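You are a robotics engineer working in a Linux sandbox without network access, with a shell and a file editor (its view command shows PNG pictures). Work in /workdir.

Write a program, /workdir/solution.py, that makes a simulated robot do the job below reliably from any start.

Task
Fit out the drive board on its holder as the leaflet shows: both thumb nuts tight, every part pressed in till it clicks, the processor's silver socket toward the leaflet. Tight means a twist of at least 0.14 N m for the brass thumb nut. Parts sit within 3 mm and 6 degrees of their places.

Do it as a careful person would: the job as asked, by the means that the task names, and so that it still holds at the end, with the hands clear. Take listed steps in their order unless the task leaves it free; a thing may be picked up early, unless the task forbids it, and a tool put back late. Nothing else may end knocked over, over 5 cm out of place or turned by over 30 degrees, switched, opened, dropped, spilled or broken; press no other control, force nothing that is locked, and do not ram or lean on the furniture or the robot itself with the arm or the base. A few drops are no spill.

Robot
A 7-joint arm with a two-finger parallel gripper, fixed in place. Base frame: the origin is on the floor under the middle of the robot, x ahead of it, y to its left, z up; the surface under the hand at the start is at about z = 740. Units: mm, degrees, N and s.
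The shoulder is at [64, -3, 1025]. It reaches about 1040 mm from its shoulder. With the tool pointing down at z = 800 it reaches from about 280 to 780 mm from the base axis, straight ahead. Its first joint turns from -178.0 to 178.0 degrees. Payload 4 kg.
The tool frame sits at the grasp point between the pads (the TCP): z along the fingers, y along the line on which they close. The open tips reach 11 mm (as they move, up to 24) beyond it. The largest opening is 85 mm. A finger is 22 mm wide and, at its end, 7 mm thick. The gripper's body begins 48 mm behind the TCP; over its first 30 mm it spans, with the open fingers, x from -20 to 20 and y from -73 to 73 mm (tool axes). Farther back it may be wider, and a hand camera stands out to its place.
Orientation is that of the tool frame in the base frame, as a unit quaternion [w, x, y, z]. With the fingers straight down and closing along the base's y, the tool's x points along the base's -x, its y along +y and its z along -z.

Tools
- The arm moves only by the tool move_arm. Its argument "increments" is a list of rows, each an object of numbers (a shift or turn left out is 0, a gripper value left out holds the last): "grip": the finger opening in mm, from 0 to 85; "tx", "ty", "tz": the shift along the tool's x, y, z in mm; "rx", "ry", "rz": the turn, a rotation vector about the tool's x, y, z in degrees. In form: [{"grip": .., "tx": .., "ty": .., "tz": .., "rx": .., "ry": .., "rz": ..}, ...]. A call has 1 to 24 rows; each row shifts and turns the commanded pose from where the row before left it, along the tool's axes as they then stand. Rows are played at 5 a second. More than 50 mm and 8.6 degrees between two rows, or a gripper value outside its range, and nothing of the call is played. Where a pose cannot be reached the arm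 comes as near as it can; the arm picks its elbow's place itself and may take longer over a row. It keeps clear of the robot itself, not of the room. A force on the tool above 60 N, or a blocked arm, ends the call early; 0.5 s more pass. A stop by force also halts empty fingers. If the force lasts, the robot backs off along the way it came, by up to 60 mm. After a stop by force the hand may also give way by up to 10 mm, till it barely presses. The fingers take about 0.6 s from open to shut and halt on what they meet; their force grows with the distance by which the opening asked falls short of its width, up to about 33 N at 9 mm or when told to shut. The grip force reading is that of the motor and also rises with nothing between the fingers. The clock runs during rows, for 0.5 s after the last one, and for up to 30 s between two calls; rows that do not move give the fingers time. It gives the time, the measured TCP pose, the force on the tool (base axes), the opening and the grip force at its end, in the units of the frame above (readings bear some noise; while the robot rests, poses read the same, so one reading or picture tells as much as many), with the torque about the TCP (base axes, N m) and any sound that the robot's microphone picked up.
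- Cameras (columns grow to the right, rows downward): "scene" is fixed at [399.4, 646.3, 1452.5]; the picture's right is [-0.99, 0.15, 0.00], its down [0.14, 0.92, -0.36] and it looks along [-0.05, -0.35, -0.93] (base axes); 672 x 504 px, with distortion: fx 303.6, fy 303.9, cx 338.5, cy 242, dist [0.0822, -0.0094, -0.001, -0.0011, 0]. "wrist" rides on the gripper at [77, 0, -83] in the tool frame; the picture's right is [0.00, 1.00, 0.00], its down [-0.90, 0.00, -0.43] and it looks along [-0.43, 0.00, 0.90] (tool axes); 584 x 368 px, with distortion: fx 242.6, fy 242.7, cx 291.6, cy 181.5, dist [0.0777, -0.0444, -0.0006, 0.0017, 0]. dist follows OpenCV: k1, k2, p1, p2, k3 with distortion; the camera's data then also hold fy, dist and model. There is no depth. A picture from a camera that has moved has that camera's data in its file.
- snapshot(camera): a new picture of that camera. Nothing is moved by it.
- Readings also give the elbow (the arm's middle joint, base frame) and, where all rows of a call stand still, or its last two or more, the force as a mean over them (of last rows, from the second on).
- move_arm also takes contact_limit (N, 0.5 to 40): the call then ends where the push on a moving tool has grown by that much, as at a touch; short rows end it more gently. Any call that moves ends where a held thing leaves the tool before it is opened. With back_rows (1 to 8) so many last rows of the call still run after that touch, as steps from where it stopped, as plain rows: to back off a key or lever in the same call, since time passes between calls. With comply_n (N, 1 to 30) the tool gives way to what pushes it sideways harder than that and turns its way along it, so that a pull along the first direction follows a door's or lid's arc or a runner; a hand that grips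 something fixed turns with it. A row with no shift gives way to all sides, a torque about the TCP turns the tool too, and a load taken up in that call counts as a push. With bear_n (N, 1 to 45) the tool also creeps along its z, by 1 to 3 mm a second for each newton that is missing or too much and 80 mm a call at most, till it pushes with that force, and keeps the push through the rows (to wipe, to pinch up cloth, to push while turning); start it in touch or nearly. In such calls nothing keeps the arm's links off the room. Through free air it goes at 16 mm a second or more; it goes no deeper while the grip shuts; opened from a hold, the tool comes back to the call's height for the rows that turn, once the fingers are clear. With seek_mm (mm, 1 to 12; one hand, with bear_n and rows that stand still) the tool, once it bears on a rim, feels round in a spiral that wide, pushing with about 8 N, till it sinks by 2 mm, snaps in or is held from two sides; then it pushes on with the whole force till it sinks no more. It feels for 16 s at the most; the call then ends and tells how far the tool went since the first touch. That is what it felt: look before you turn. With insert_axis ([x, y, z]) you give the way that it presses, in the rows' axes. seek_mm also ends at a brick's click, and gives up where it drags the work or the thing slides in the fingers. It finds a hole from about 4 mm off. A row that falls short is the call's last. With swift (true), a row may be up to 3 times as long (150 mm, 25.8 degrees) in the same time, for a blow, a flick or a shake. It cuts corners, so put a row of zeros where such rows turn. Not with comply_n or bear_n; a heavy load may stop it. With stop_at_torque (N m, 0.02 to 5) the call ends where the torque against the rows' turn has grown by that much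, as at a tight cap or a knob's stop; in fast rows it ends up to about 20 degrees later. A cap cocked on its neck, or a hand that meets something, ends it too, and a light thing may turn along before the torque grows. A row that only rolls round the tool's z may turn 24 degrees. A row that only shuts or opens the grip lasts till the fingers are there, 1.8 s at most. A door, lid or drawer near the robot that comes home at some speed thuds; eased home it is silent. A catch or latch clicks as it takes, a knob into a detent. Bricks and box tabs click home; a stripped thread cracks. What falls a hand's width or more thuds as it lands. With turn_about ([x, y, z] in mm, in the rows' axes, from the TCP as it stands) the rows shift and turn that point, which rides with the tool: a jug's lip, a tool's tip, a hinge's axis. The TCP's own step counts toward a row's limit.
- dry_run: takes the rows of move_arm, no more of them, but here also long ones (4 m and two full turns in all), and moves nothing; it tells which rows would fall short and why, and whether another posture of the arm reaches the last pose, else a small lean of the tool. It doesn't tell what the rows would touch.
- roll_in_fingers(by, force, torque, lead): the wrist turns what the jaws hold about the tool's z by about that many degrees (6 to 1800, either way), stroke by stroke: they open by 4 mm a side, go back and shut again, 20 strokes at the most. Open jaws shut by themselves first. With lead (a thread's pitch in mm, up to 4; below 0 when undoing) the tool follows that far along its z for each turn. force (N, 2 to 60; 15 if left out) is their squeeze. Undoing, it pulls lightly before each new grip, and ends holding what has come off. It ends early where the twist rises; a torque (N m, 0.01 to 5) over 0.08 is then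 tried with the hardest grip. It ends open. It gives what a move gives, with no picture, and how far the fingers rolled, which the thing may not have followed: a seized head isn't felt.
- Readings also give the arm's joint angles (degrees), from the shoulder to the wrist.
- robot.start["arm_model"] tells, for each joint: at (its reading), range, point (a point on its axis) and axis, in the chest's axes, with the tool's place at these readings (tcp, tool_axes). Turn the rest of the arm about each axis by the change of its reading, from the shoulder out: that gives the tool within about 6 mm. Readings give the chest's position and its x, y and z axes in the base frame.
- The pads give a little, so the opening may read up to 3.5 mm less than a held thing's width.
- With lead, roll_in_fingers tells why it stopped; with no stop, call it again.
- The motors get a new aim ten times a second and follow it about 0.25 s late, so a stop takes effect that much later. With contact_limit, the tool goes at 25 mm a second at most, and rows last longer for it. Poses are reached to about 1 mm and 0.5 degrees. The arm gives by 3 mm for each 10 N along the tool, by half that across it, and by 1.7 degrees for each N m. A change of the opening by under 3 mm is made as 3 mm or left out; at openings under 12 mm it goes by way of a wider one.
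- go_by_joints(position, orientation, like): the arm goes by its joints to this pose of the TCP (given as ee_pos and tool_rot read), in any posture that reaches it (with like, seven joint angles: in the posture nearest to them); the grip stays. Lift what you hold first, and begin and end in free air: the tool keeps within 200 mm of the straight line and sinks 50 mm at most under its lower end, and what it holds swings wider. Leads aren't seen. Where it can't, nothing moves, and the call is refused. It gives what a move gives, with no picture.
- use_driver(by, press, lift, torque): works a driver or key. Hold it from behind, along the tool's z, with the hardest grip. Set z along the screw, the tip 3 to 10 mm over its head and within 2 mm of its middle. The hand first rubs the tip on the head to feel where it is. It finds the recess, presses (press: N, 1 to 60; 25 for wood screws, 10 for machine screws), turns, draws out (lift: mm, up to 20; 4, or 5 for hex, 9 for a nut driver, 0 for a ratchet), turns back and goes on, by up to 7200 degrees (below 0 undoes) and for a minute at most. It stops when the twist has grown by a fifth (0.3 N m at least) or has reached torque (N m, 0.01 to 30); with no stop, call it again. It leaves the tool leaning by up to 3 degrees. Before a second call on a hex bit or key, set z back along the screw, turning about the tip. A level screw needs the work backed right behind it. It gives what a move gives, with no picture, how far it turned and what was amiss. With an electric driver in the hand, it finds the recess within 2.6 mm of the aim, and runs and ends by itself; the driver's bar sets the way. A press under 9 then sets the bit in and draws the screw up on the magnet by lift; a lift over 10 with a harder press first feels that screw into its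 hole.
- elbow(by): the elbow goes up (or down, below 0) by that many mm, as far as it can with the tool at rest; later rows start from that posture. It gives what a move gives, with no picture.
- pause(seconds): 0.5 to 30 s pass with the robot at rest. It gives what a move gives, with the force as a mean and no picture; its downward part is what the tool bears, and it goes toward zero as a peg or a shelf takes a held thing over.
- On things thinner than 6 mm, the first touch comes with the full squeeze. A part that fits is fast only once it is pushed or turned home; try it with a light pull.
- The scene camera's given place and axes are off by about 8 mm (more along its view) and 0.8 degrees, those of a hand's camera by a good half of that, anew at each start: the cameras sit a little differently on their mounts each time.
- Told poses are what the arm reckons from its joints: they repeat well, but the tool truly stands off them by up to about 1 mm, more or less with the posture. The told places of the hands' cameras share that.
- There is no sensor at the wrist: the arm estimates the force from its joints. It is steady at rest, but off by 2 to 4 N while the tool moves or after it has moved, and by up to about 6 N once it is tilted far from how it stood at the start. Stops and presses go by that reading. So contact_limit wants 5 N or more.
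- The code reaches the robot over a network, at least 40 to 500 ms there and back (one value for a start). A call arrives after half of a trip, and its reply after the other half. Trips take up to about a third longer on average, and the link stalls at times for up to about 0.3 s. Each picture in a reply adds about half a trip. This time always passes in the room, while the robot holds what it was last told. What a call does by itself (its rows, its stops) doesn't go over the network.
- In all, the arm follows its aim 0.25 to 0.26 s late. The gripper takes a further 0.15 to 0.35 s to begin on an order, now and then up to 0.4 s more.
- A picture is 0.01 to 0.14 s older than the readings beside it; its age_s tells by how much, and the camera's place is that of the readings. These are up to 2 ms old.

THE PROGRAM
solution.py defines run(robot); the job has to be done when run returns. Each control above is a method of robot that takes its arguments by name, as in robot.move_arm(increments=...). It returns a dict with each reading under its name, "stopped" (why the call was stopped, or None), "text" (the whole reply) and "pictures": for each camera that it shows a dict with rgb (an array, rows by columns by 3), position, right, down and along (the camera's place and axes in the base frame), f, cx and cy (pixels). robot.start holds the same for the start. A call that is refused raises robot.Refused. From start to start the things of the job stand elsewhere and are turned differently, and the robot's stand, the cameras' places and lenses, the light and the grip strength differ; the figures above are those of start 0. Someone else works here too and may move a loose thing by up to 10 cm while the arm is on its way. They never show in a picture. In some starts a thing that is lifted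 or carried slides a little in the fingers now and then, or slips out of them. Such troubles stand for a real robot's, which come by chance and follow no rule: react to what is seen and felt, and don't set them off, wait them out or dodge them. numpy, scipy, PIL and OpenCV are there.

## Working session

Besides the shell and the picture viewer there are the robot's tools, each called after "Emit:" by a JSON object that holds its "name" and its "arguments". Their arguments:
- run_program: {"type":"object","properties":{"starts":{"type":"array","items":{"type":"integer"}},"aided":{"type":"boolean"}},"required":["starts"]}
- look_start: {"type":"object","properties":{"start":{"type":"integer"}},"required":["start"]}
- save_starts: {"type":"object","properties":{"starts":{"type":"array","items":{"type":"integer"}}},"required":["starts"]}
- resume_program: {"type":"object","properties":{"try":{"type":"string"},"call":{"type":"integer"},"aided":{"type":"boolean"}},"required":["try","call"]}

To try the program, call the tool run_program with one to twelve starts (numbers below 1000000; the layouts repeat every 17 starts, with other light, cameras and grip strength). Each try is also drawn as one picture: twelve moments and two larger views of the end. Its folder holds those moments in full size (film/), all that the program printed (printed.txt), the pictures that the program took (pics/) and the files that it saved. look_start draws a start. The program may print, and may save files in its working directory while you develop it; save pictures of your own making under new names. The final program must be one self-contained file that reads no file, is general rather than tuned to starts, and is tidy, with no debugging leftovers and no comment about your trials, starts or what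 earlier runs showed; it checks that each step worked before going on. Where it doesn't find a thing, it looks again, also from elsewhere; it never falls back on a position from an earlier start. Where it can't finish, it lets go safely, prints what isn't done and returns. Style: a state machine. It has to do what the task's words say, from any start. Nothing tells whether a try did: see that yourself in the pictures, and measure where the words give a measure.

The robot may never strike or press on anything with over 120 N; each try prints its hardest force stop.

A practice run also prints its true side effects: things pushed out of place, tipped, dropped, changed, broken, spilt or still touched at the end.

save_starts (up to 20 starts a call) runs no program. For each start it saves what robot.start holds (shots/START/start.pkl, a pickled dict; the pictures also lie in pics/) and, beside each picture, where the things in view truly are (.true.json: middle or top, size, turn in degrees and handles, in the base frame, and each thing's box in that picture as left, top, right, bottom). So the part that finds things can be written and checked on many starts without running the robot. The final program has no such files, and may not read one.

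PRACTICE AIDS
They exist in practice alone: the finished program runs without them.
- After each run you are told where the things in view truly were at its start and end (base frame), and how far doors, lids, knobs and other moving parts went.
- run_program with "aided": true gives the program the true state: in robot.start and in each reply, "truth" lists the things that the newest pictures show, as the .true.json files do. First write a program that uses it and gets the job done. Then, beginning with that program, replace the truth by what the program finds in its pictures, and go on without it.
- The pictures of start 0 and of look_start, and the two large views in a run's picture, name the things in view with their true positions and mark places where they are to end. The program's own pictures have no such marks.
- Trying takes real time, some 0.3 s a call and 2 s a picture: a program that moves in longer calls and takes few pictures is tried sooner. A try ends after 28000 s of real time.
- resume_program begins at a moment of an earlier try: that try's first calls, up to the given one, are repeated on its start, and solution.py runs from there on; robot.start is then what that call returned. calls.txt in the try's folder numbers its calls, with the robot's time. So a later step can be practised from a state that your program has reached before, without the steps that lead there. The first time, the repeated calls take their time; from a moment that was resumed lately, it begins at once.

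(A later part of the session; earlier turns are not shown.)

```bash
cd /workdir/dev; cat src/80_job.py
```

```text
# ---------------------------------------------------------------------------
# The job, as a state machine: each state is a method that returns the next state
# ---------------------------------------------------------------------------

# Places on the table to look at, as distance and bearings from the shoulder.
SURVEYS = (((560, (56, 22, -12)), (780, (-10, 15, 40, 62)), (340, (50, -5))),
           ((450, (-25, 5, 35, 70)), (670, (72, 48, 26, 3, -22)), (860, (-5, 18, 40))))
# Heading, height and lean of the hand for the views of the holder.
ROUND_THE_HOLDER = ((-135, 170, 0), (-45, 170, 0), (45, 170, 0), (135, 170, 0), (135, 70, 0), (45, 70, 0), (-45, 70, 0),
                    (-135, 70, 0), (-90, 90, 25), (-90, 90, -35), (90, 90, -35), (90, 90, 25))
# Place along the board, and lean of the hand, for the views of the board after each step.
OVER_THE_BOARD = ((-95, 0), (0, -35), (95, 0))
CLOSE_UP, WIDE_VIEW, SURVEY_VIEW = 155, 240, 340
NUT_PITCH, NUT_TURNS, ROLL_START = 0.8, 6, 55
LIGHT_SQUEEZE, HARD_SQUEEZE, FIRM_TORQUE, ENOUGH_TORQUE = 15, 60, 0.25, 0.15
# Rising pushes, each with the size of its wiggle, that coax a part into its socket.
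COAXING = ((5, 0), (5, 2), (7, 2.5), (9, 3.5), (11, 3.5), (13, 3), (15, 2.5))
# How ill a match may fit, in the first, second and last round of a search.
FLAW_LIMITS = (0.75, 0.8, 0.9)
PICKS_PER_STEP, MISHAPS_PER_STEP = 12, 10


def ring(radius, count):
    return [radius * toward(360 * index / count) for index in range(count)]


# The turns and level shifts at which a part is tried at its seat.
USUAL_TRIES = [(0, offset) for offset in ring(0, 1) + ring(1.7, 4)]
TRIES = {BUZZERS: list(zip((0, 11, -11), ring(0, 3))) + USUAL_TRIES[1:],
         KNOBS: list(zip((0, 30, 60, 90, 120, 150, 135, 105, 75, 45, 15, -15), ring(0, 6) + ring(1, 6)))}


class GiveUp(Exception):
    """The present step can't be done."""


class Job:
    def __init__(self, robot):
        self.robot, self.arm = robot, Arm(robot)
        self.optics = Optics(robot.start["pictures"]["wrist"], self.arm.reading)
        self.ground, self.surveyed, self.surveys = Ground(), [], 0
        self.holder = self.board = None
        self.todo, self.done = list(STEPS), []
        self.known, self.album, self.failures = [], [], []
        self.part = self.last_seen = self.close_up = self.move = self.hold = None
        self.picks = self.mishaps = self.clicks = 0
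        self.turn_known = True
        self.room = self.map_room()

    def run(self):
        state = self.begin
        while state:
            try:
                state = state()
            except (Interrupted, self.robot.Refused) as trouble:
                print(f"Interrupted: {trouble}")
                self.mishaps += 1
                state = self.recover if self.mishaps < MISHAPS_PER_STEP else self.finish
            except GiveUp as reason:
                print(f"Giving up: {reason}")
                state = self.finish

    # What is where

    @property
    def step(self):
        return self.todo[0]

    @property
    def seat(self):
        if self.step.kind is BOARDS:
            return raised(self.holder, POST_TOP + BOARD_THICKNESS)
        return self.board @ self.step.seat

    def furniture(self):
        return [(shape, pose) for shape, pose in ((HOLDER, self.holder), (BOARD, self.board)) if pose is not None]

    def bodies(self):
        return self.furniture() + [(step.kind.shape, self.board @ step.seat) for step in self.done[1:]]

    def bodies_near(self, spot):
        return [(shape, pose) for shape, pose in self.furniture() if apart(pose[:3, 3], spot) < 190]

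    def map_room(self, slack=0, with_board=True):
        bodies = [(shape, pose) for shape, pose in self.bodies() if shape is not BOARD or with_board]
        return Room(self.arm.kinematics, self.ground, self.ground.heights(bodies, self.holder, slack), self.failures)

    # Getting about and looking

    def travel(self, pose, opening=None):
        points = hand_points(round(self.arm.opening), round(max(opening or 0, self.arm.opening)))
        if self.hold is not None:
            points = np.vstack([points, carry(self.hold, self.step.kind.shape.corners), self.held_bulk()])
        for _ in range(3):
            if self.arm.contorted:
                self.take_posture(pose)
            with contextlib.suppress(OutOfReach):
                self.arm.follow(self.room.route(self.arm.aim, pose, points) + [pose], opening=opening)
                self.arm.raise_elbow()
            if self.arm.arrived(pose) and abs(self.arm.joints[4]) < 165:
                return
        raise Interrupted("the arm fell short of a pose")

    def take_posture(self, *onward):
        """Rises, and goes by the joints to the usual posture high over the table, above the onward pose if it can."""
        kinematics = self.arm.kinematics

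        def aloft(pose):
            return kinematics.drawn_in(raised(pose, max(0, TABLE + 210 - pose[2, 3])))

        with contextlib.suppress(OutOfReach):
            self.arm.move(aloft(self.arm.aim))
        outward = np.clip(bearing(self.arm.pose[:3, 3] - kinematics.shoulder), -20, 60)
        poses = [aloft(pose) for pose in onward if self.room.clears(raised(aloft(pose), -50), 85)]
        poses += [downward((*(kinematics.shoulder + distance * toward(outward))[:2], TABLE + 270), outward) for distance in (430, 520)]
        for pose in poses:
            with contextlib.suppress(self.robot.Refused):
                return self.arm.by_joints(pose)

    def held_bulk(self):
        shape = self.step.kind.shape
        return carry(self.hold, lattice(*zip(shape.low, shape.high), 25))

    def look(self):
        view = View(self.robot.snapshot(camera="wrist")["pictures"]["wrist"], self.arm.reading, self.optics)
        self.arm.seen_at(view.hand)
        return view

    def look_at(self, spot, distance, opening=None, **how):
        self.travel(self.room.lookout(spot, distance, round(opening or self.arm.opening), self.optics.mount, **how), opening)
        return self.look()

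    def look_aslant(self, spot, axis):
        """A slanting close look, along that axis if it may be."""
        def merit(pose):
            return 100 * self.room.clears(pose, 30) + min(self.arm.kinematics.leeway(pose), 30) + 50 * abs(pose[:2, 0] @ axis[:2])

        poses = [downward(spot + 90 * Z, heading, 35) for heading in range(0, 360, 30)]
        return self.look_at(spot + 8 * Z, CLOSE_UP, like=max(poses, key=merit))

    def note(self, view):
        self.ground.add(view, self.bodies())
        self.room = self.map_room()
        return view

    def look_over_table(self):
        views = []
        for distance, bearings in SURVEYS[self.surveys % len(SURVEYS)]:
            for angle in bearings:
                spot = np.array([*(self.arm.kinematics.shoulder + distance * toward(angle))[:2], TABLE])
                views.append(self.look_at(spot, SURVEY_VIEW))
                self.ground.add(views[-1], self.bodies())
        self.surveys += 1
        self.room = self.map_room()
        return views

    def look_over_board(self):
        return [self.look_at(carry(self.board, (along, -8, 10)), WIDE_VIEW - 10, like=downward(np.zeros(3), bearing(self.board[:3, 1]), lean))
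                for along, lean in OVER_THE_BOARD]

    # States: getting to know the table

    def begin(self):
        self.take_posture()
        return self.survey

    def survey(self):
        if self.surveys >= 3:
            raise GiveUp("the holder is not to be seen")
        self.surveyed += self.look_over_table()
        return self.measure_holder if self.ground.holders() else self.survey

    def measure_holder(self):
        holder = self.ground.holders()[0]
        if holder[0, 1] < 0:
            holder = holder @ turn(Z, 180)
        self.holder, views = holder, []
        self.ground.wipe(HOLDER, holder, 8)
        self.room = self.map_room()
        for heading, height, lean in ROUND_THE_HOLDER:
            pose = downward(holder[:3, 3] + height * Z, bearing(holder[:3, 3] - self.arm.kinematics.shoulder) + heading, lean)
            if self.room.clears(pose, 85):
                self.travel(pose)
                views.append(self.look())
        self.optics.gauge(self.surveyed + views)
        self.arm.samples = 0
        self.holder, error = calibrate(views + [view for view in self.surveyed if view.shows(holder[:3, 3], -20)], holder)
        if len(views) < 6 or error > 0.6:
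            self.holder, self.optics.mount = None, self.optics.told_mount
            return self.survey
        self.ground = Ground()
        for view in self.surveyed + views[:4]:
            self.ground.add(view, self.bodies())
        self.ground.wipe(HOLDER, self.holder, 4)
        self.room = self.map_room()
        return self.find

    # States: finding the step's part

    def find(self):
        if self.step.kind is BOARDS:
            return self.find_board
        for spot, limit in self.leads():
            with contextlib.suppress(OutOfReach):
                pose = self.examine(spot, limit)
                if pose is not None:
                    self.part, self.last_seen = pose, carry(pose, self.step.kind.shape.middle)
                    self.turn_known = self.step.kind is not BUZZERS
                    return self.plan
        raise GiveUp(f"the {self.step.name} is not to be seen")

    def find_board(self):
        self.board = None
        views = self.surveyed if self.last_seen is None else [self.look_at(np.array([*self.last_seen[:2], TABLE]), SURVEY_VIEW + 40)]
        for _ in range(3):
            for guess in boards_in(views):
                view = self.look_at(guess[:3, 3], WIDE_VIEW + 20)
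                pose = search_board(view, raised(guess, BOARD_THICKNESS))
                if pose is not None:
                    self.part = self.board = pose
                    self.last_seen = pose[:3, 3]
                    self.ground.wipe(BOARD, pose, 6)
                    self.note(view)
                    return self.plan
            views = self.look_over_table()
        raise GiveUp("the board is not to be seen")

    def leads(self):
        """Places where the part may lie, the likeliest first, each with the flaw that a match there may have.

        When they run out, the table is looked over again."""
        kind = self.step.kind
        if self.last_seen is not None:
            yield self.last_seen, FLAW_LIMITS[0]
            for swing in (0, 90):
                self.note(self.look_at(self.last_seen, WIDE_VIEW + 40, swing=swing))
        yield from [(spot, FLAW_LIMITS[0]) for spot, other in self.known if other is kind]
        centre, reach = (self.holder[:3, 3], 340) if self.last_seen is None else (self.last_seen, 130)
        for attempt, limit in enumerate(FLAW_LIMITS):
            if attempt > 0:
                self.look_over_table()
                reach = 340
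            tried = [spot for spot, other in self.known if other is not kind and attempt == 0]
            for _ in range(8 + 8 * (kind.colour in ("black", "white")) + 6 * attempt):
                spots = [spot for spot in self.ground.candidates(kind.colour, self.holder, centre, reach)
                         if all(apart(spot, other) > 16 for other in tried)]
                if not spots:
                    break
                tried.append(spots[0])
                yield spots[0], limit

    def examine(self, spot, limit):
        """Looks closely at a spot; returns the pose of the step's part if that is what lies there.

        A knob that has tumbled is as grey as the table from above, and only shows from the side."""
        kind = self.step.kind
        self.known = [(place, other) for place, other in self.known if apart(place, spot) > 12]
        handled, spot = self.last_seen is not None, np.array([*spot[:2], TABLE])
        if handled and kind is KNOBS:
            view = self.close_up = self.look_aslant(spot, Z)
        else:
            view = self.close_up = self.note(self.look_at(spot, CLOSE_UP))
            spot = self.ground.middle(spot, kind.colour, norm(kind.shape.high - kind.shape.low) / 2)
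        if spot is None:
            return None
        rivals = [other for other in RIVALS if other is not kind and self.ground.hints(spot, other.colour)]
        if carry(inverse(self.holder), spot)[0] > NEIGHBOUR_DISTANCE:
            limit = min(limit, 0.7)
        expected = self.part if self.part is not None and apart(carry(self.part, kind.shape.middle), spot) < 10 else None
        matches = recognise(view, self.bodies_near(spot), spot, kind, rivals, expected, handled)
        if not matches:
            return None
        best = matches[0]
        if best.flaw > (1 if expected is not None else limit if handled or lies_as_usual(best) else limit - 0.45):
            return None
        if best.kind is not kind:
            self.known.append((spot, best.kind))
            return None
        if kind.same_side(best.pose, expected) if expected is not None else lies_as_usual(best) and not handled:
            return best.pose
        return self.second_look(spot, [match.pose for match in matches if match.kind is kind][:5])

    def second_look(self, spot, poses):
        """Decides between the likeliest poses of a part that has tumbled, by a slanting look at it."""
        kind, bodies = self.step.kind, self.bodies_near(spot)
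        views = [self.look_aslant(spot, poses[0][:3, 2]), self.close_up]
        matches = judge(views, bodies, spot, [(kind, polish(views, bodies, kind, pose)) for pose in poses])
        return matches[0].pose if matches else poses[0]

    # States: taking it

    def plan(self):
        self.picks += 1
        if self.picks > PICKS_PER_STEP:
            raise GiveUp(f"the {self.step.name} won't go in")
        self.move = self.choose_move()
        if not self.move.to_seat:
            self.note(self.look_at(self.move.goal[:3, 3], WIDE_VIEW))
            self.move = self.choose_move()
        return self.pick

    def choose_move(self):
        kind = self.step.kind
        self.ground.wipe(kind.shape, self.part, 5)
        self.ground.remember()
        for slack in (0, 2, 5):
            self.room = self.map_room(slack)
            room = self.map_room(slack, with_board=False) if kind is BOARDS else self.room
            move = Planner(room, kind, self.seat, self.holder).next_move(self.part, self.turn_known)
            if move:
                return move
        raise GiveUp(f"there is no way to take the {self.step.name}")

    def pick(self):
        kind, grasp, part = self.step.kind, self.move.grasp, self.move.part
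        view = self.look_at(carry(part, kind.shape.middle), WIDE_VIEW - 50 if kind is BOARDS else CLOSE_UP,
                            spread_for(grasp.width), like=part @ grasp.tool)
        part = self.still_there(view, part)
        if part is None:
            return self.find
        self.take(part, np.ptp(carry(part, kind.shape.corners)[:, 2]) < 8)
        if kind is BOARDS:
            self.board = None
            self.room = self.map_room()
        elif self.move.to_seat:
            self.hold = shift(self.slide(self.look())[0] * X) @ self.hold
        if self.move.to_seat:
            return self.align
        return self.read_pins if not self.turn_known and on_end(part) and shows_pins(grasp) else self.set_down

    def take(self, part, by_touch=False):
        """Closes the fingers on the part in that pose; with by_touch, at the height at which they feel the table."""
        grasp = self.move.grasp
        tool = part @ grasp.tool
        self.failures.append(tool)
        self.travel(backed(tool, 24))
        if by_touch:
            lift = self.feel_table(tool, grasp.width)
            tool, part = raised(tool, lift), raised(part, lift)
        else:
            self.arm.settle(tool, 0.3 if self.move.to_seat else 0.6, contact_limit=12)
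            if self.arm.pose[2, 3] > tool[2, 3] + 2:
                raise Interrupted("the fingers stand on something")
        with contextlib.suppress(Interrupted):
            self.arm.grip(grasp.width - 4)
        self.arm.grip(0)
        if not -(2 if self.move.to_seat else 0.6 * grasp.width) < self.arm.opening - grasp.width < 2.5:
            raise Interrupted(f"the fingers did not close on the {self.step.name}")
        self.failures.pop()
        self.hold = nudge(difference(self.arm.pose, tool) * (1, 0, 1, 0, 1, 0)) @ inverse(grasp.tool)
        self.move = self.move._replace(part=part)

    def slide(self, view):
        """How far the held part shows off its place along the pads, and by how much tilted."""
        shape = self.step.kind.shape
        seen = held_pose(view, shape, self.hold, self.arm.opening)
        return (carry(seen, shape.middle) - carry(self.hold, shape.middle))[0], rotation_vector(seen @ inverse(self.hold))[1]

    def still_there(self, view, part):
        """The part's pose as the last look before the grasp shows it; None if it has been moved."""
        kind = self.step.kind
        if kind is BOARDS:
            pose, _ = locate_board(view, part, (2, 2, 1, 0.3, 0.3, 1))
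            return pose if shows_board(view, pose) else None
        spot = carry(part, kind.shape.middle)
        bodies = self.bodies_near(spot)
        pose = polish([view], bodies, kind, part)
        matches = judge([view], bodies, np.array([*spot[:2], TABLE]), [(kind, pose)])
        if not matches or matches[0].flaw > 1 or norm(difference(part, pose)[:3]) > 3.5:
            return None
        return pose if -view.camera[2, 2] > 0.8 else polish([view, self.close_up], bodies, kind, part)

    def feel_table(self, tool, width):
        """Lowers the open fingers round a flat part till they touch the table, and lifts them just off it.

        Returns how much higher than expected the table is."""
        lowest = carry(tool, hand_points(width, width))[:, 2].min() - TABLE
        self.arm.settle(raised(tool, 3), 0.5, contact_limit=12)
        self.arm.rise(-6, step=2)
        touch = self.arm.pose[2, 3] + (tip_reach(width) - tip_reach(spread_for(width))) * -tool[2, 2]
        lift = touch + lowest - tool[2, 3]
        if abs(lift) > 2.5:
            raise Interrupted("the fingers stand on something")
        self.arm.rise(touch + lowest - self.arm.aim[2, 3])
        return lift

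    # States: leaving it on the table

    def set_down(self):
        self.leave(self.move.goal)
        return self.find

    def read_pins(self):
        """Finds how a round part is turned, from its pins against the bare table, and sets it down."""
        goal = self.move.goal
        for swing in (0, 60, -60):
            view = self.look_at(np.array([*goal[:2, 3], TABLE]), WIDE_VIEW, swing=swing, rise=-0.2)
            yaw, match = turn_of_pins(view, self.hold, self.arm.opening)
            if match > 0.75:
                self.leave(goal)
                self.part, self.turn_known = goal @ turn(Z, yaw), True
                return self.plan
        raise Interrupted("the buzzer's pins do not show")

    def leave(self, goal):
        tool = goal @ self.move.grasp.tool
        self.travel(raised(tool, 24))
        self.arm.lower(raised(tool, -1), 12)
        self.part = raised(goal, TABLE - carry(goal, self.step.kind.shape.corners)[:, 2].min())
        self.last_seen = carry(goal, self.step.kind.shape.middle)
        if self.step.kind is BOARDS:
            self.board = goal
        self.let_go()

    def let_go(self, spare=SPREAD):
        self.hold = None
        self.arm.grip(min(self.arm.opening + spare, 85))
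        self.room = self.map_room()

    # States: fitting it

    def align(self):
        """Looks at the seat, and at the part in the fingers, from the posture in which it will go in."""
        kind = self.step.kind
        tool = self.move.goal @ inverse(self.hold)
        if kind is BOARDS:
            self.travel(raised(tool, 35))
            view = self.look()
            across = abs(self.hold[1, :3])
            pose, _ = locate_board(view, view.hand @ self.hold, np.r_[3 - 2.7 * across, 0.1 + 3 * across], searches=(8, 4, 2.5))
            if not shows_board(view, pose) or norm(difference(view.hand @ self.hold, pose)[3:]) > 4:
                raise Interrupted("the board has slid in the fingers")
            self.hold = inverse(view.hand) @ pose
            return self.insert
        goal = inverse(self.board) @ self.move.goal
        view = self.look_at(self.seat[:3, 3], CLOSE_UP, like=tool)
        slide, tilt = self.slide(view)
        if abs(slide) > 1.3 or (abs(tilt) > 8 and kind is not BUZZERS):
            raise Interrupted(f"the {self.step.name} has slid in the fingers")
        board, share = locate_board(view, self.board, (1.5, 1.5, 0.5, 0.1, 0.1, 0.2), self.standing())
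        if share > 0.4:
            self.board = board
        self.move = self.move._replace(goal=self.board @ goal)
        return self.insert

    def standing(self):
        """The solids of the fitted parts, by their sockets."""
        return {tuple(step.seat[:2, 3].astype(int)): shifted(step.kind.shape.solids, *step.seat[:3, 3]) for step in self.done[1:]}

    def insert(self):
        """Tries the part at its seat and at places close by; a round one, whose turn is less sure, also at other turns."""
        kind, goal = self.step.kind, self.move.goal
        self.travel(raised(goal @ inverse(self.hold), kind.entry + 10))
        self.clicks = self.arm.clicks
        sense = -1 if self.arm.joints[6] > 0 else 1
        pushes, depth = (COAXING[:4], 3.2) if kind is KNOBS else (COAXING, 2.2)
        for angle, offset in TRIES.get(kind, USUAL_TRIES):
            self.move = self.move._replace(goal=goal @ turn(Z, sense * angle))
            if self.sinks(shift(offset) @ self.move.goal, pushes, depth):
                return {BOARDS: self.lay_board, NUTS: self.leave_on_stud}.get(kind, self.press)
        raise Interrupted(f"the {self.step.name} does not find its seat")

    def sinks(self, place, pushes, depth):
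        """Sets the part on a place and wiggles it under rising pushes. Lifts it off again unless it goes in that deep."""
        kind, tool = self.step.kind, place @ inverse(self.hold)
        self.arm.settle(raised(tool, kind.entry + 2), 0.35, 0.2 if kind is BOARDS else 0.5, 3)
        self.arm.rise(-2.5)
        for force, wiggle in pushes:
            self.bear(tool, min(self.height(), kind.entry), force, wiggle)
            if self.height() > kind.entry + 3:
                raise Interrupted(f"something is in the way of the {self.step.name}")
            if self.height() < kind.entry - 3.2:
                break
        if self.height() < kind.entry - depth or self.clicked:
            return True
        self.arm.follow([self.arm.pose, raised(self.arm.pose, 5)])
        return False

    @property
    def clicked(self):
        return self.arm.clicks > self.clicks

    def height(self):
        """How far the held part is over its seat."""
        return (self.arm.pose @ self.hold)[2, 3] - self.move.goal[2, 3]

    def bear(self, tool, height, force, wiggle=0):
        self.arm.bear(raised(tool, height), force, wiggle, self.seat[:3, 3] + height * Z)

    def push(self, tool, forces, wiggle):
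        """Pushes down harder and harder till it clicks, sees the part home, and takes the push off."""
        for force in forces:
            home = self.clicked
            self.bear(tool, self.arm.pose[2, 3] - tool[2, 3], force, 0 if home or force == forces[0] else wiggle)
            if home:
                break
        self.arm.move(self.arm.pose)

    def lay_board(self):
        tool = self.move.goal @ inverse(self.hold)
        for wiggle in (0, 1.5, 2.5):
            self.bear(tool, max(0, self.height() - 8), 6, wiggle)
            if self.height() < 1.5:
                break
        if self.height() > 3:
            raise Interrupted("the board sticks on the studs")
        self.arm.move(self.arm.pose)
        self.board = self.seat
        self.let_go()
        view = self.look_at(self.board[:3, 3], WIDE_VIEW - 40)
        board, share = locate_board(view, self.board, (2, 2, 2, 2, 2, 1))
        error = difference(self.seat, board)
        if share < 0.5 or norm(error[:3]) > 2.5 or norm(error[3:]) > 2:
            self.board = board
            raise Interrupted("the board is not down on its posts")
        self.board = self.seat @ nudge(error * (1, 1, 0, 0, 0, 1))
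        return self.next_step

    def leave_on_stud(self):
        self.bear(self.move.goal @ inverse(self.hold), 5, 6)
        self.arm.move(self.arm.pose)
        self.let_go()
        return self.tighten

    def tighten(self):
        """Runs the nut down, turns it as firmly as the fingers can, and checks the twist that it takes."""
        tool = self.move.goal @ self.move.grasp.tool
        self.last_seen = self.seat[:3, 3]
        tool = tool @ turn(Z, self.arm.kinematics.joints(tool)[6] - ROLL_START)
        for turns_left in range(NUT_TURNS, 0, -2):
            self.arm.roll(raised(tool, NUT_PITCH * turns_left - 1), 720, LIGHT_SQUEEZE, FIRM_TORQUE, NUT_PITCH)
        for _ in range(8):
            self.arm.roll(tool, 140, HARD_SQUEEZE, FIRM_TORQUE, NUT_PITCH)
            if self.arm.roll(tool, 45, HARD_SQUEEZE, ENOUGH_TORQUE, NUT_PITCH):
                return self.next_step
        raise GiveUp(f"the {self.step.name} does not get tight")

    def press(self):
        self.push(self.move.goal @ inverse(self.hold), (13, 16, 19, 22), 1.5)
        self.let_go(6)
        return self.next_step if self.clicked else self.press_with_tips

    def press_with_tips(self):
        goal, kind = self.move.goal, self.step.kind
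        tips = downward(carry(goal, (0, 0, kind.shape.high[2] + tip_reach(0))), bearing(goal[:3, 1]) + 180)
        self.travel(raised(tips, 25))
        self.arm.grip(0)
        self.arm.settle(raised(tips, kind.entry + 2), 0.5)
        self.arm.lower(raised(tips, -1), 6)
        self.push(tips, (12, 18, 25, 32, 36), 1)
        if not self.clicked:
            raise Interrupted(f"the {self.step.name} does not click")
        return self.next_step

    def next_step(self):
        self.done.append(self.todo.pop(0))
        print(f"Fitted: {self.done[-1].name}")
        self.part = self.last_seen = self.move = None
        self.picks, self.mishaps, self.clicks = 0, 0, self.arm.clicks
        self.album, self.failures = [], []
        self.room = self.map_room()
        if not self.todo:
            return self.finish
        self.album = self.look_over_board()
        return self.find

    # States: when something has gone wrong, and the end

    def recover(self):
        """Puts what is still held back on the table, or else lets go, and looks for the part anew."""
        if self.hold is not None:
            self.arm.grip(0)
            if self.arm.opening > 2:
                self.leave(self.move.part)
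                return self.find
            self.last_seen = self.arm.pose[:3, 3]
        self.let_go()
        with contextlib.suppress(Interrupted):
            self.arm.move(self.arm.kinematics.drawn_in(backed(self.arm.aim, 30)))
        return self.survey if self.holder is None else self.check_board if self.album else self.find

    def check_board(self):
        """Looks whether the part has fallen on the board, or stands in its seat."""
        kind, views = self.step.kind, []
        for earlier in self.album:
            self.travel(earlier.hand)
            views.append(self.look())
        match = stray_match(views, self.album, kind, self.board, BOARD.solids + sum(self.standing().values(), []))
        if match is None or match.flaw > 0.75:
            return self.find
        self.part, self.last_seen = match.pose, carry(match.pose, kind.shape.middle)
        if (abs(carry(inverse(self.holder), self.last_seen)[:2]) > HOLDER_SIZE / 2 + 12).any():
            self.part = None
            return self.find
        off = difference(self.seat, self.part)
        if self.move and self.move.to_seat and norm(off[:2]) < 2 and off[2] < kind.entry - 2 and self.part[2, 2] > 0.98:
            self.travel(raised(self.move.goal @ self.move.grasp.tool, 30), spread_for(self.move.grasp.width))
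            return self.tighten if kind is NUTS else self.next_step if self.clicked else self.press_with_tips
        return self.retrieve

    def retrieve(self):
        """Takes a stray part off the board and leaves it on the table."""
        self.move = Planner(self.room, self.step.kind, self.seat, self.holder).retrieval(self.part)
        if self.move is None:
            raise GiveUp(f"the {self.step.name} lies on the board where the fingers can't get at it")
        self.travel(raised(backed(self.part @ self.move.grasp.tool, 24), 25), spread_for(self.move.grasp.width))
        self.take(self.part)
        self.move = self.move._replace(part=self.move.goal)
        self.leave(self.move.goal)
        self.part = None
        return self.find

    def finish(self):
        try:
            if self.hold is not None:
                self.leave(self.move.part)
            self.arm.move(self.arm.kinematics.drawn_in(raised(self.arm.aim, 60)))
            self.travel(downward(self.arm.kinematics.shoulder + 420 * toward(45) - 60 * Z, 45), 85)
        except (Interrupted, self.robot.Refused) as trouble:
            print(f"Interrupted: {trouble}")
        print("Not done: " + ", ".join(step.name for step in self.todo) if self.todo else "All steps are done.")


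def run(robot):
    Job(robot).run()
```

```bash
cd /workdir/dev; cat src/10_geometry.py src/40_arm.py
```

```text
import contextlib
import functools
import itertools
from collections import namedtuple

import cv2
import numpy as np
from scipy.spatial.transform import Rotation

# ---------------------------------------------------------------------------
# Geometry. Poses are 4 x 4 matrices; lengths are in mm and angles in degrees.
# ---------------------------------------------------------------------------

X, Y, Z = np.eye(3)


def shift(*xyz):
    pose = np.eye(4)
    pose[:3, 3] = np.hstack(xyz)
    return pose


def turn(axis, degrees=1.0):
    pose = np.eye(4)
    pose[:3, :3] = cv2.Rodrigues(np.radians(degrees) * np.asarray(axis, float))[0]
    return pose


def inverse(pose):
    back = np.eye(4)
    back[:3, :3] = pose[:3, :3].T
    back[:3, 3] = -pose[:3, :3].T @ pose[:3, 3]
    return back


def carry(pose, points):
    return np.asarray(points, float) @ pose[:3, :3].T + pose[:3, 3]


def placed(pose, position):
    """The orientation of pose at another position."""
    moved = pose.copy()
    moved[:3, 3] = position
    return moved


def raised(pose, height):
    return shift(0, 0, height) @ pose


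def rotation_vector(pose):
    return Rotation.from_matrix(pose[:3, :3]).as_rotvec(degrees=True)


def nudge(six):
    """The pose for a shift and a rotation vector."""
    return shift(six[:3]) @ turn(six[3:])


def difference(a, b):
    """Shift and rotation vector that lead from pose a to pose b, in a's axes."""
    step = inverse(a) @ b
    return np.r_[step[:3, 3], rotation_vector(step)]


def wrap(degrees):
    return (degrees + 180.0) % 360.0 - 180.0


def bearing(vector):
    return np.degrees(np.arctan2(vector[1], vector[0]))


def apart(a, b):
    """The level distance between two points."""
    return norm(a[:2] - b[:2])


def angle_between(a, b):
    return np.degrees(np.arccos(np.clip(a @ b, -1, 1)))


def lattice(x, y, z, step):
    """Points that fill the box between these limits."""
    axes = [np.linspace(low, high, int(np.ceil((high - low) / step)) + 1) for low, high in (x, y, z)]
    return np.stack(np.meshgrid(*axes), -1).reshape(-1, 3)


def toward(degrees):
    return turn(Z, degrees)[:3, 0]


def norm(vector):
    return float(np.linalg.norm(vector))


def unit(vector):
    return np.asarray(vector, float) / norm(vector)


# ---------------------------------------------------------------------------
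# The arm
# ---------------------------------------------------------------------------

class Kinematics:
    """The arm with its elbow up and its third joint at zero."""

    def __init__(self, start):
        model = start["arm_model"]
        points = np.array(model["point"], float)
        self.shoulder = np.array([*points[0, :2], points[1, 2]]) + start["chest position"]
        self.upper, self.fore = norm(points[3] - points[1]), norm(points[5] - points[3])
        self.hand = norm(model["tcp"] - points[5])
        self.reach = self.upper + self.fore - 6

    def wrist(self, pose):
        return pose[:3, 3] - self.hand * pose[:3, 2] - self.shoulder

    def joints(self, pose):
        """Swing, lean, third joint, elbow, twist, bend and roll for a tool pose."""
        wrist = self.wrist(pose)
        span = min(norm(wrist), self.reach)
        elbow = np.arccos(max(-1, (span ** 2 - self.upper ** 2 - self.fore ** 2) / (2 * self.upper * self.fore)))
        lean = np.arctan2(np.hypot(*wrist[:2]), wrist[2]) - np.arctan2(self.fore * np.sin(elbow),
                                                                       self.upper + self.fore * np.cos(elbow))
        swing, lean, elbow = bearing(wrist), np.degrees(lean), np.degrees(elbow)
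        rest = (turn(Z, swing) @ turn(Y, lean + elbow)).T @ pose @ turn(Z, 180)
        twist, bend = -bearing(rest[:2, 2]), angle_between(rest[:3, 2], Z)
        return np.array([swing, lean, 0.0, elbow, twist, bend, -bearing([-rest[2, 0], rest[2, 1]])])

    def leeway(self, pose):
        """How far a pose stays from the nearest limit of comfortable reach, in degrees or mm; below 0 beyond it."""
        wrist = self.wrist(pose)
        swing, _, _, _, twist, bend, roll = self.joints(pose)
        return min(norm(wrist) - 255, self.reach - norm(wrist), norm(wrist[:2]) - 150, 120 - abs(swing),
                   bend - 18, 112 - bend, 135 - abs(twist), 160 - abs(roll))

    def drawn_in(self, pose, distance=0.0):
        """The pose moved toward the robot by a distance, and farther if it is out of reach."""
        wrist = self.wrist(pose)
        excess = norm(wrist[:2]) - np.sqrt(self.reach ** 2 - wrist[2] ** 2)
        return shift(-max(distance, excess) * unit(wrist[:2]), 0) @ pose

    def pose(self, joints):
        swing, lean, _, elbow, twist, bend, roll = joints
        return (shift(self.shoulder) @ turn(Z, swing) @ turn(Y, lean) @ shift(0, 0, self.upper) @ turn(Y, elbow)
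                @ shift(0, 0, self.fore) @ turn(Z, -twist) @ turn(Y, bend) @ turn(Z, 180 - roll) @ shift(0, 0, self.hand))

    def sweep(self, start, end):
        """Tool poses along the even change of the joints from one pose to another."""
        start, end = self.joints(start), self.joints(end)
        return [self.pose(joints) for joints in np.linspace(start, end, int(np.abs(end - start).max() / 6) + 2)]


def downward(position, heading, lean=0.0):
    """Fingers down with the camera toward heading; a positive lean tips the fingertips away from the camera's side."""
    return shift(position) @ turn(Z, heading) @ turn(X, 180) @ turn(Y, -lean)


def lean_of(tool):
    return np.degrees(np.arctan2(-tool[2, 0], -tool[2, 2]))


def tip_reach(opening):
    """How far the fingertips reach beyond the TCP."""
    return np.sqrt(57.5 ** 2 - (opening / 2 - 5.5) ** 2) - 34


PAD = 11.0
# A finger's sections: from and to how far behind the tip, thickness and half width.
FINGER = ((0, 8, 7, PAD), (8, 20, 12, PAD), (20, 37, 17, PAD), (37, 60, 32, 20))


@functools.cache
def hand_points(width, opening):
    """Points of the hand, in the tool's frame, with fingers that are about to close from an opening to a width."""
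    tip = tip_reach(width)
    finger = np.vstack([lattice((-half, half), (opening / 2, opening / 2 + thick), (tip - far, tip - near), half / 2)
                        for near, far, thick, half in FINGER])
    wrist = [45 * toward(angle) - Z * back for angle in range(0, 360, 20) for back in range(70, 380, 18)]
    return np.vstack([finger, finger * (1, -1, 1), lattice((-20, 20), (-73, 73), (-78, -48), 14), wrist,
                      lattice((45, 88), (-26, 26), (-110, -78), 14)])


JOINT_STIFFNESS = 750e3
# A level wiggle of unit size, as shifts and turns.
SWAYS = [np.sin(2 * np.pi * row / np.array([9, 6.5, 1, 1, 1, 4.6])) * (1, 0.8, 0, 0, 0, 0.5) for row in range(1, 19)]


class Interrupted(Exception):
    """A move ended early, or a check on it failed."""


class OutOfReach(Interrupted):
    """The hand can't get to a place."""


class Arm:
    """The robot's controls, with the commanded pose (aim), the last readings and a count of the clicks heard."""

    def __init__(self, robot):
        self.robot = robot
        self.kinematics = Kinematics(robot.start)
        self.offset, self.samples, self.clicks = np.zeros(3), 0, 0
        self.take(robot.start)
        self.aim = self.pose

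    def take(self, reply):
        w, *xyz = reply["tool_rot"]
        self.reading = shift(reply["ee_pos"])
        self.reading[:3, :3] = Rotation.from_quat([*xyz, w]).as_matrix()
        self.pose = shift(self.offset) @ self.reading
        self.opening, self.force, self.elbow = reply["gripper_width"], np.array(reply["force"]), np.array(reply["elbow"])
        self.joints = np.array(reply["joint angles"])
        self.clicks += any(sound in str(reply.get("heard")) for sound in ("snap", "click"))
        return reply

    def seen_at(self, pose):
        """Takes the camera's steadier word for the present pose, and keeps the readings in step with it."""
        self.samples = min(self.samples + 1, 8)
        change = (pose[:3, 3] - self.pose[:3, 3]) / self.samples
        self.offset, self.aim, self.pose = self.offset + change, shift(change) @ self.aim, pose

    def check(self, reply):
        if self.take(reply)["stopped"] or "out of reach" in reply.get("text", ""):
            self.aim = self.pose
            raise Interrupted(reply["stopped"]) if reply["stopped"] else OutOfReach("a pose is out of reach")

    def play(self, rows, **options):
        for first in range(0, len(rows), 24):
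            self.check(self.robot.move_arm(increments=rows[first:first + 24], **options))

    def follow(self, poses, step=45.0, opening=None, **options):
        """Moves through the poses along straight lines. A pose that is given twice is a short halt."""
        rows = []
        for pose in poses:
            gap = difference(self.aim, pose)
            count = int(max(norm(gap[:3]) / step, norm(gap[3:]) / 8.0)) + 1
            start = self.aim
            for share in np.arange(1, count + 1) / count:
                here = start @ nudge(gap * share)
                rows.append(dict(zip(("tx", "ty", "tz", "rx", "ry", "rz"), difference(self.aim, here).round(4).tolist())))
                self.aim = here
        if opening is not None:
            rows[0]["grip"] = float(opening)
        self.play(rows, **options)

    def arrived(self, pose):
        """Whether the tool is in the pose that it was sent to. Keeps the aim in step with the readings."""
        error = difference(pose, self.pose)
        near = norm(error[:3]) < 3 and norm(error[3:]) < 2
        self.aim = self.aim @ nudge(difference(self.aim, self.pose) * (0.25 if near else 1))
        return near

    def move(self, pose, **options):
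        self.follow([pose], **options)

    def rise(self, height, **options):
        self.move(raised(self.aim, height), **options)

    def grip(self, opening):
        self.play([{"grip": float(opening)}])

    def settle(self, pose, tolerance=0.3, twist=0.4, tries=4, **options):
        """Moves to a pose and works the joints' sticking out of the error."""
        self.move(pose, **options)
        for _ in range(tries):
            error = difference(self.pose, pose)
            if norm((pose[:3, 3] - self.pose[:3, 3]) * (1, 1, 0.4)) < tolerance and norm(error[3:]) < twist:
                break
            self.move(self.aim @ nudge(0.7 * error))

    def lower(self, pose, force):
        """Moves to a pose, or as far as the first touch of that force."""
        with contextlib.suppress(Interrupted):
            self.move(pose, contact_limit=force)

    def bear(self, pose, force, wiggle=0.0, pivot=None):
        """Pushes straight down with about that force on what holds the tool in this pose, with a wiggle about a pivot.

        The shoulder and the elbow give upward and outward under the push, so the aim lies downward and inward."""
        levers = [pose[:3, 3] - joint for joint in (self.kinematics.shoulder, self.elbow)]
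        give = sum(np.r_[-0.75 * lever[2] * lever[:2], lever[:2] @ lever[:2]] for lever in levers) / JOINT_STIFFNESS
        aim = shift(-force * give) @ pose
        self.follow([aim] + [moved_about(aim, pivot, wiggle * sway) for sway in SWAYS if wiggle] + [aim], step=3.5)

    def raise_elbow(self):
        """The elbow wanders sideways as the hand turns; this brings it back to where it is planned to be."""
        if abs(self.joints[2]) > 15 and self.joints[5] > 15:
            self.check(self.robot.elbow(by=200))

    @property
    def contorted(self):
        """Whether the wrist has flipped over, or the elbow is stuck far to one side."""
        return self.joints[5] < 0 or abs(self.joints[2]) > 45

    def by_joints(self, pose):
        *xyz, w = Rotation.from_matrix(pose[:3, :3]).as_quat().tolist()
        self.check(self.robot.go_by_joints(position=(pose[:3, 3] - self.offset).tolist(), orientation=[w, *xyz],
                                           like=self.kinematics.joints(pose).tolist()))
        self.aim = pose

    def spin_to(self, pose):
        """Turns about the tool's z to the heading of a pose, the way round that the last joint allows."""
        rough = self.joints[6] - self.kinematics.joints(pose)[6]
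        angle = rough + wrap(difference(self.aim, pose)[5] - rough)
        self.follow([self.aim @ turn(Z, angle * share) for share in (1 / 3, 2 / 3, 1)])

    def roll(self, pose, degrees, squeeze, torque, pitch):
        """Turns what stands between the fingers in this pose; returns whether that torque was reached."""
        self.spin_to(pose)
        self.settle(pose, 0.4)
        reply = self.take(self.robot.roll_in_fingers(by=degrees, force=squeeze, torque=torque, lead=pitch))
        self.aim = self.pose
        self.spin_to(pose)
        if self.opening < 10:
            raise Interrupted(reply["stopped"])
        return "rose to the torque" in str(reply["stopped"])
```

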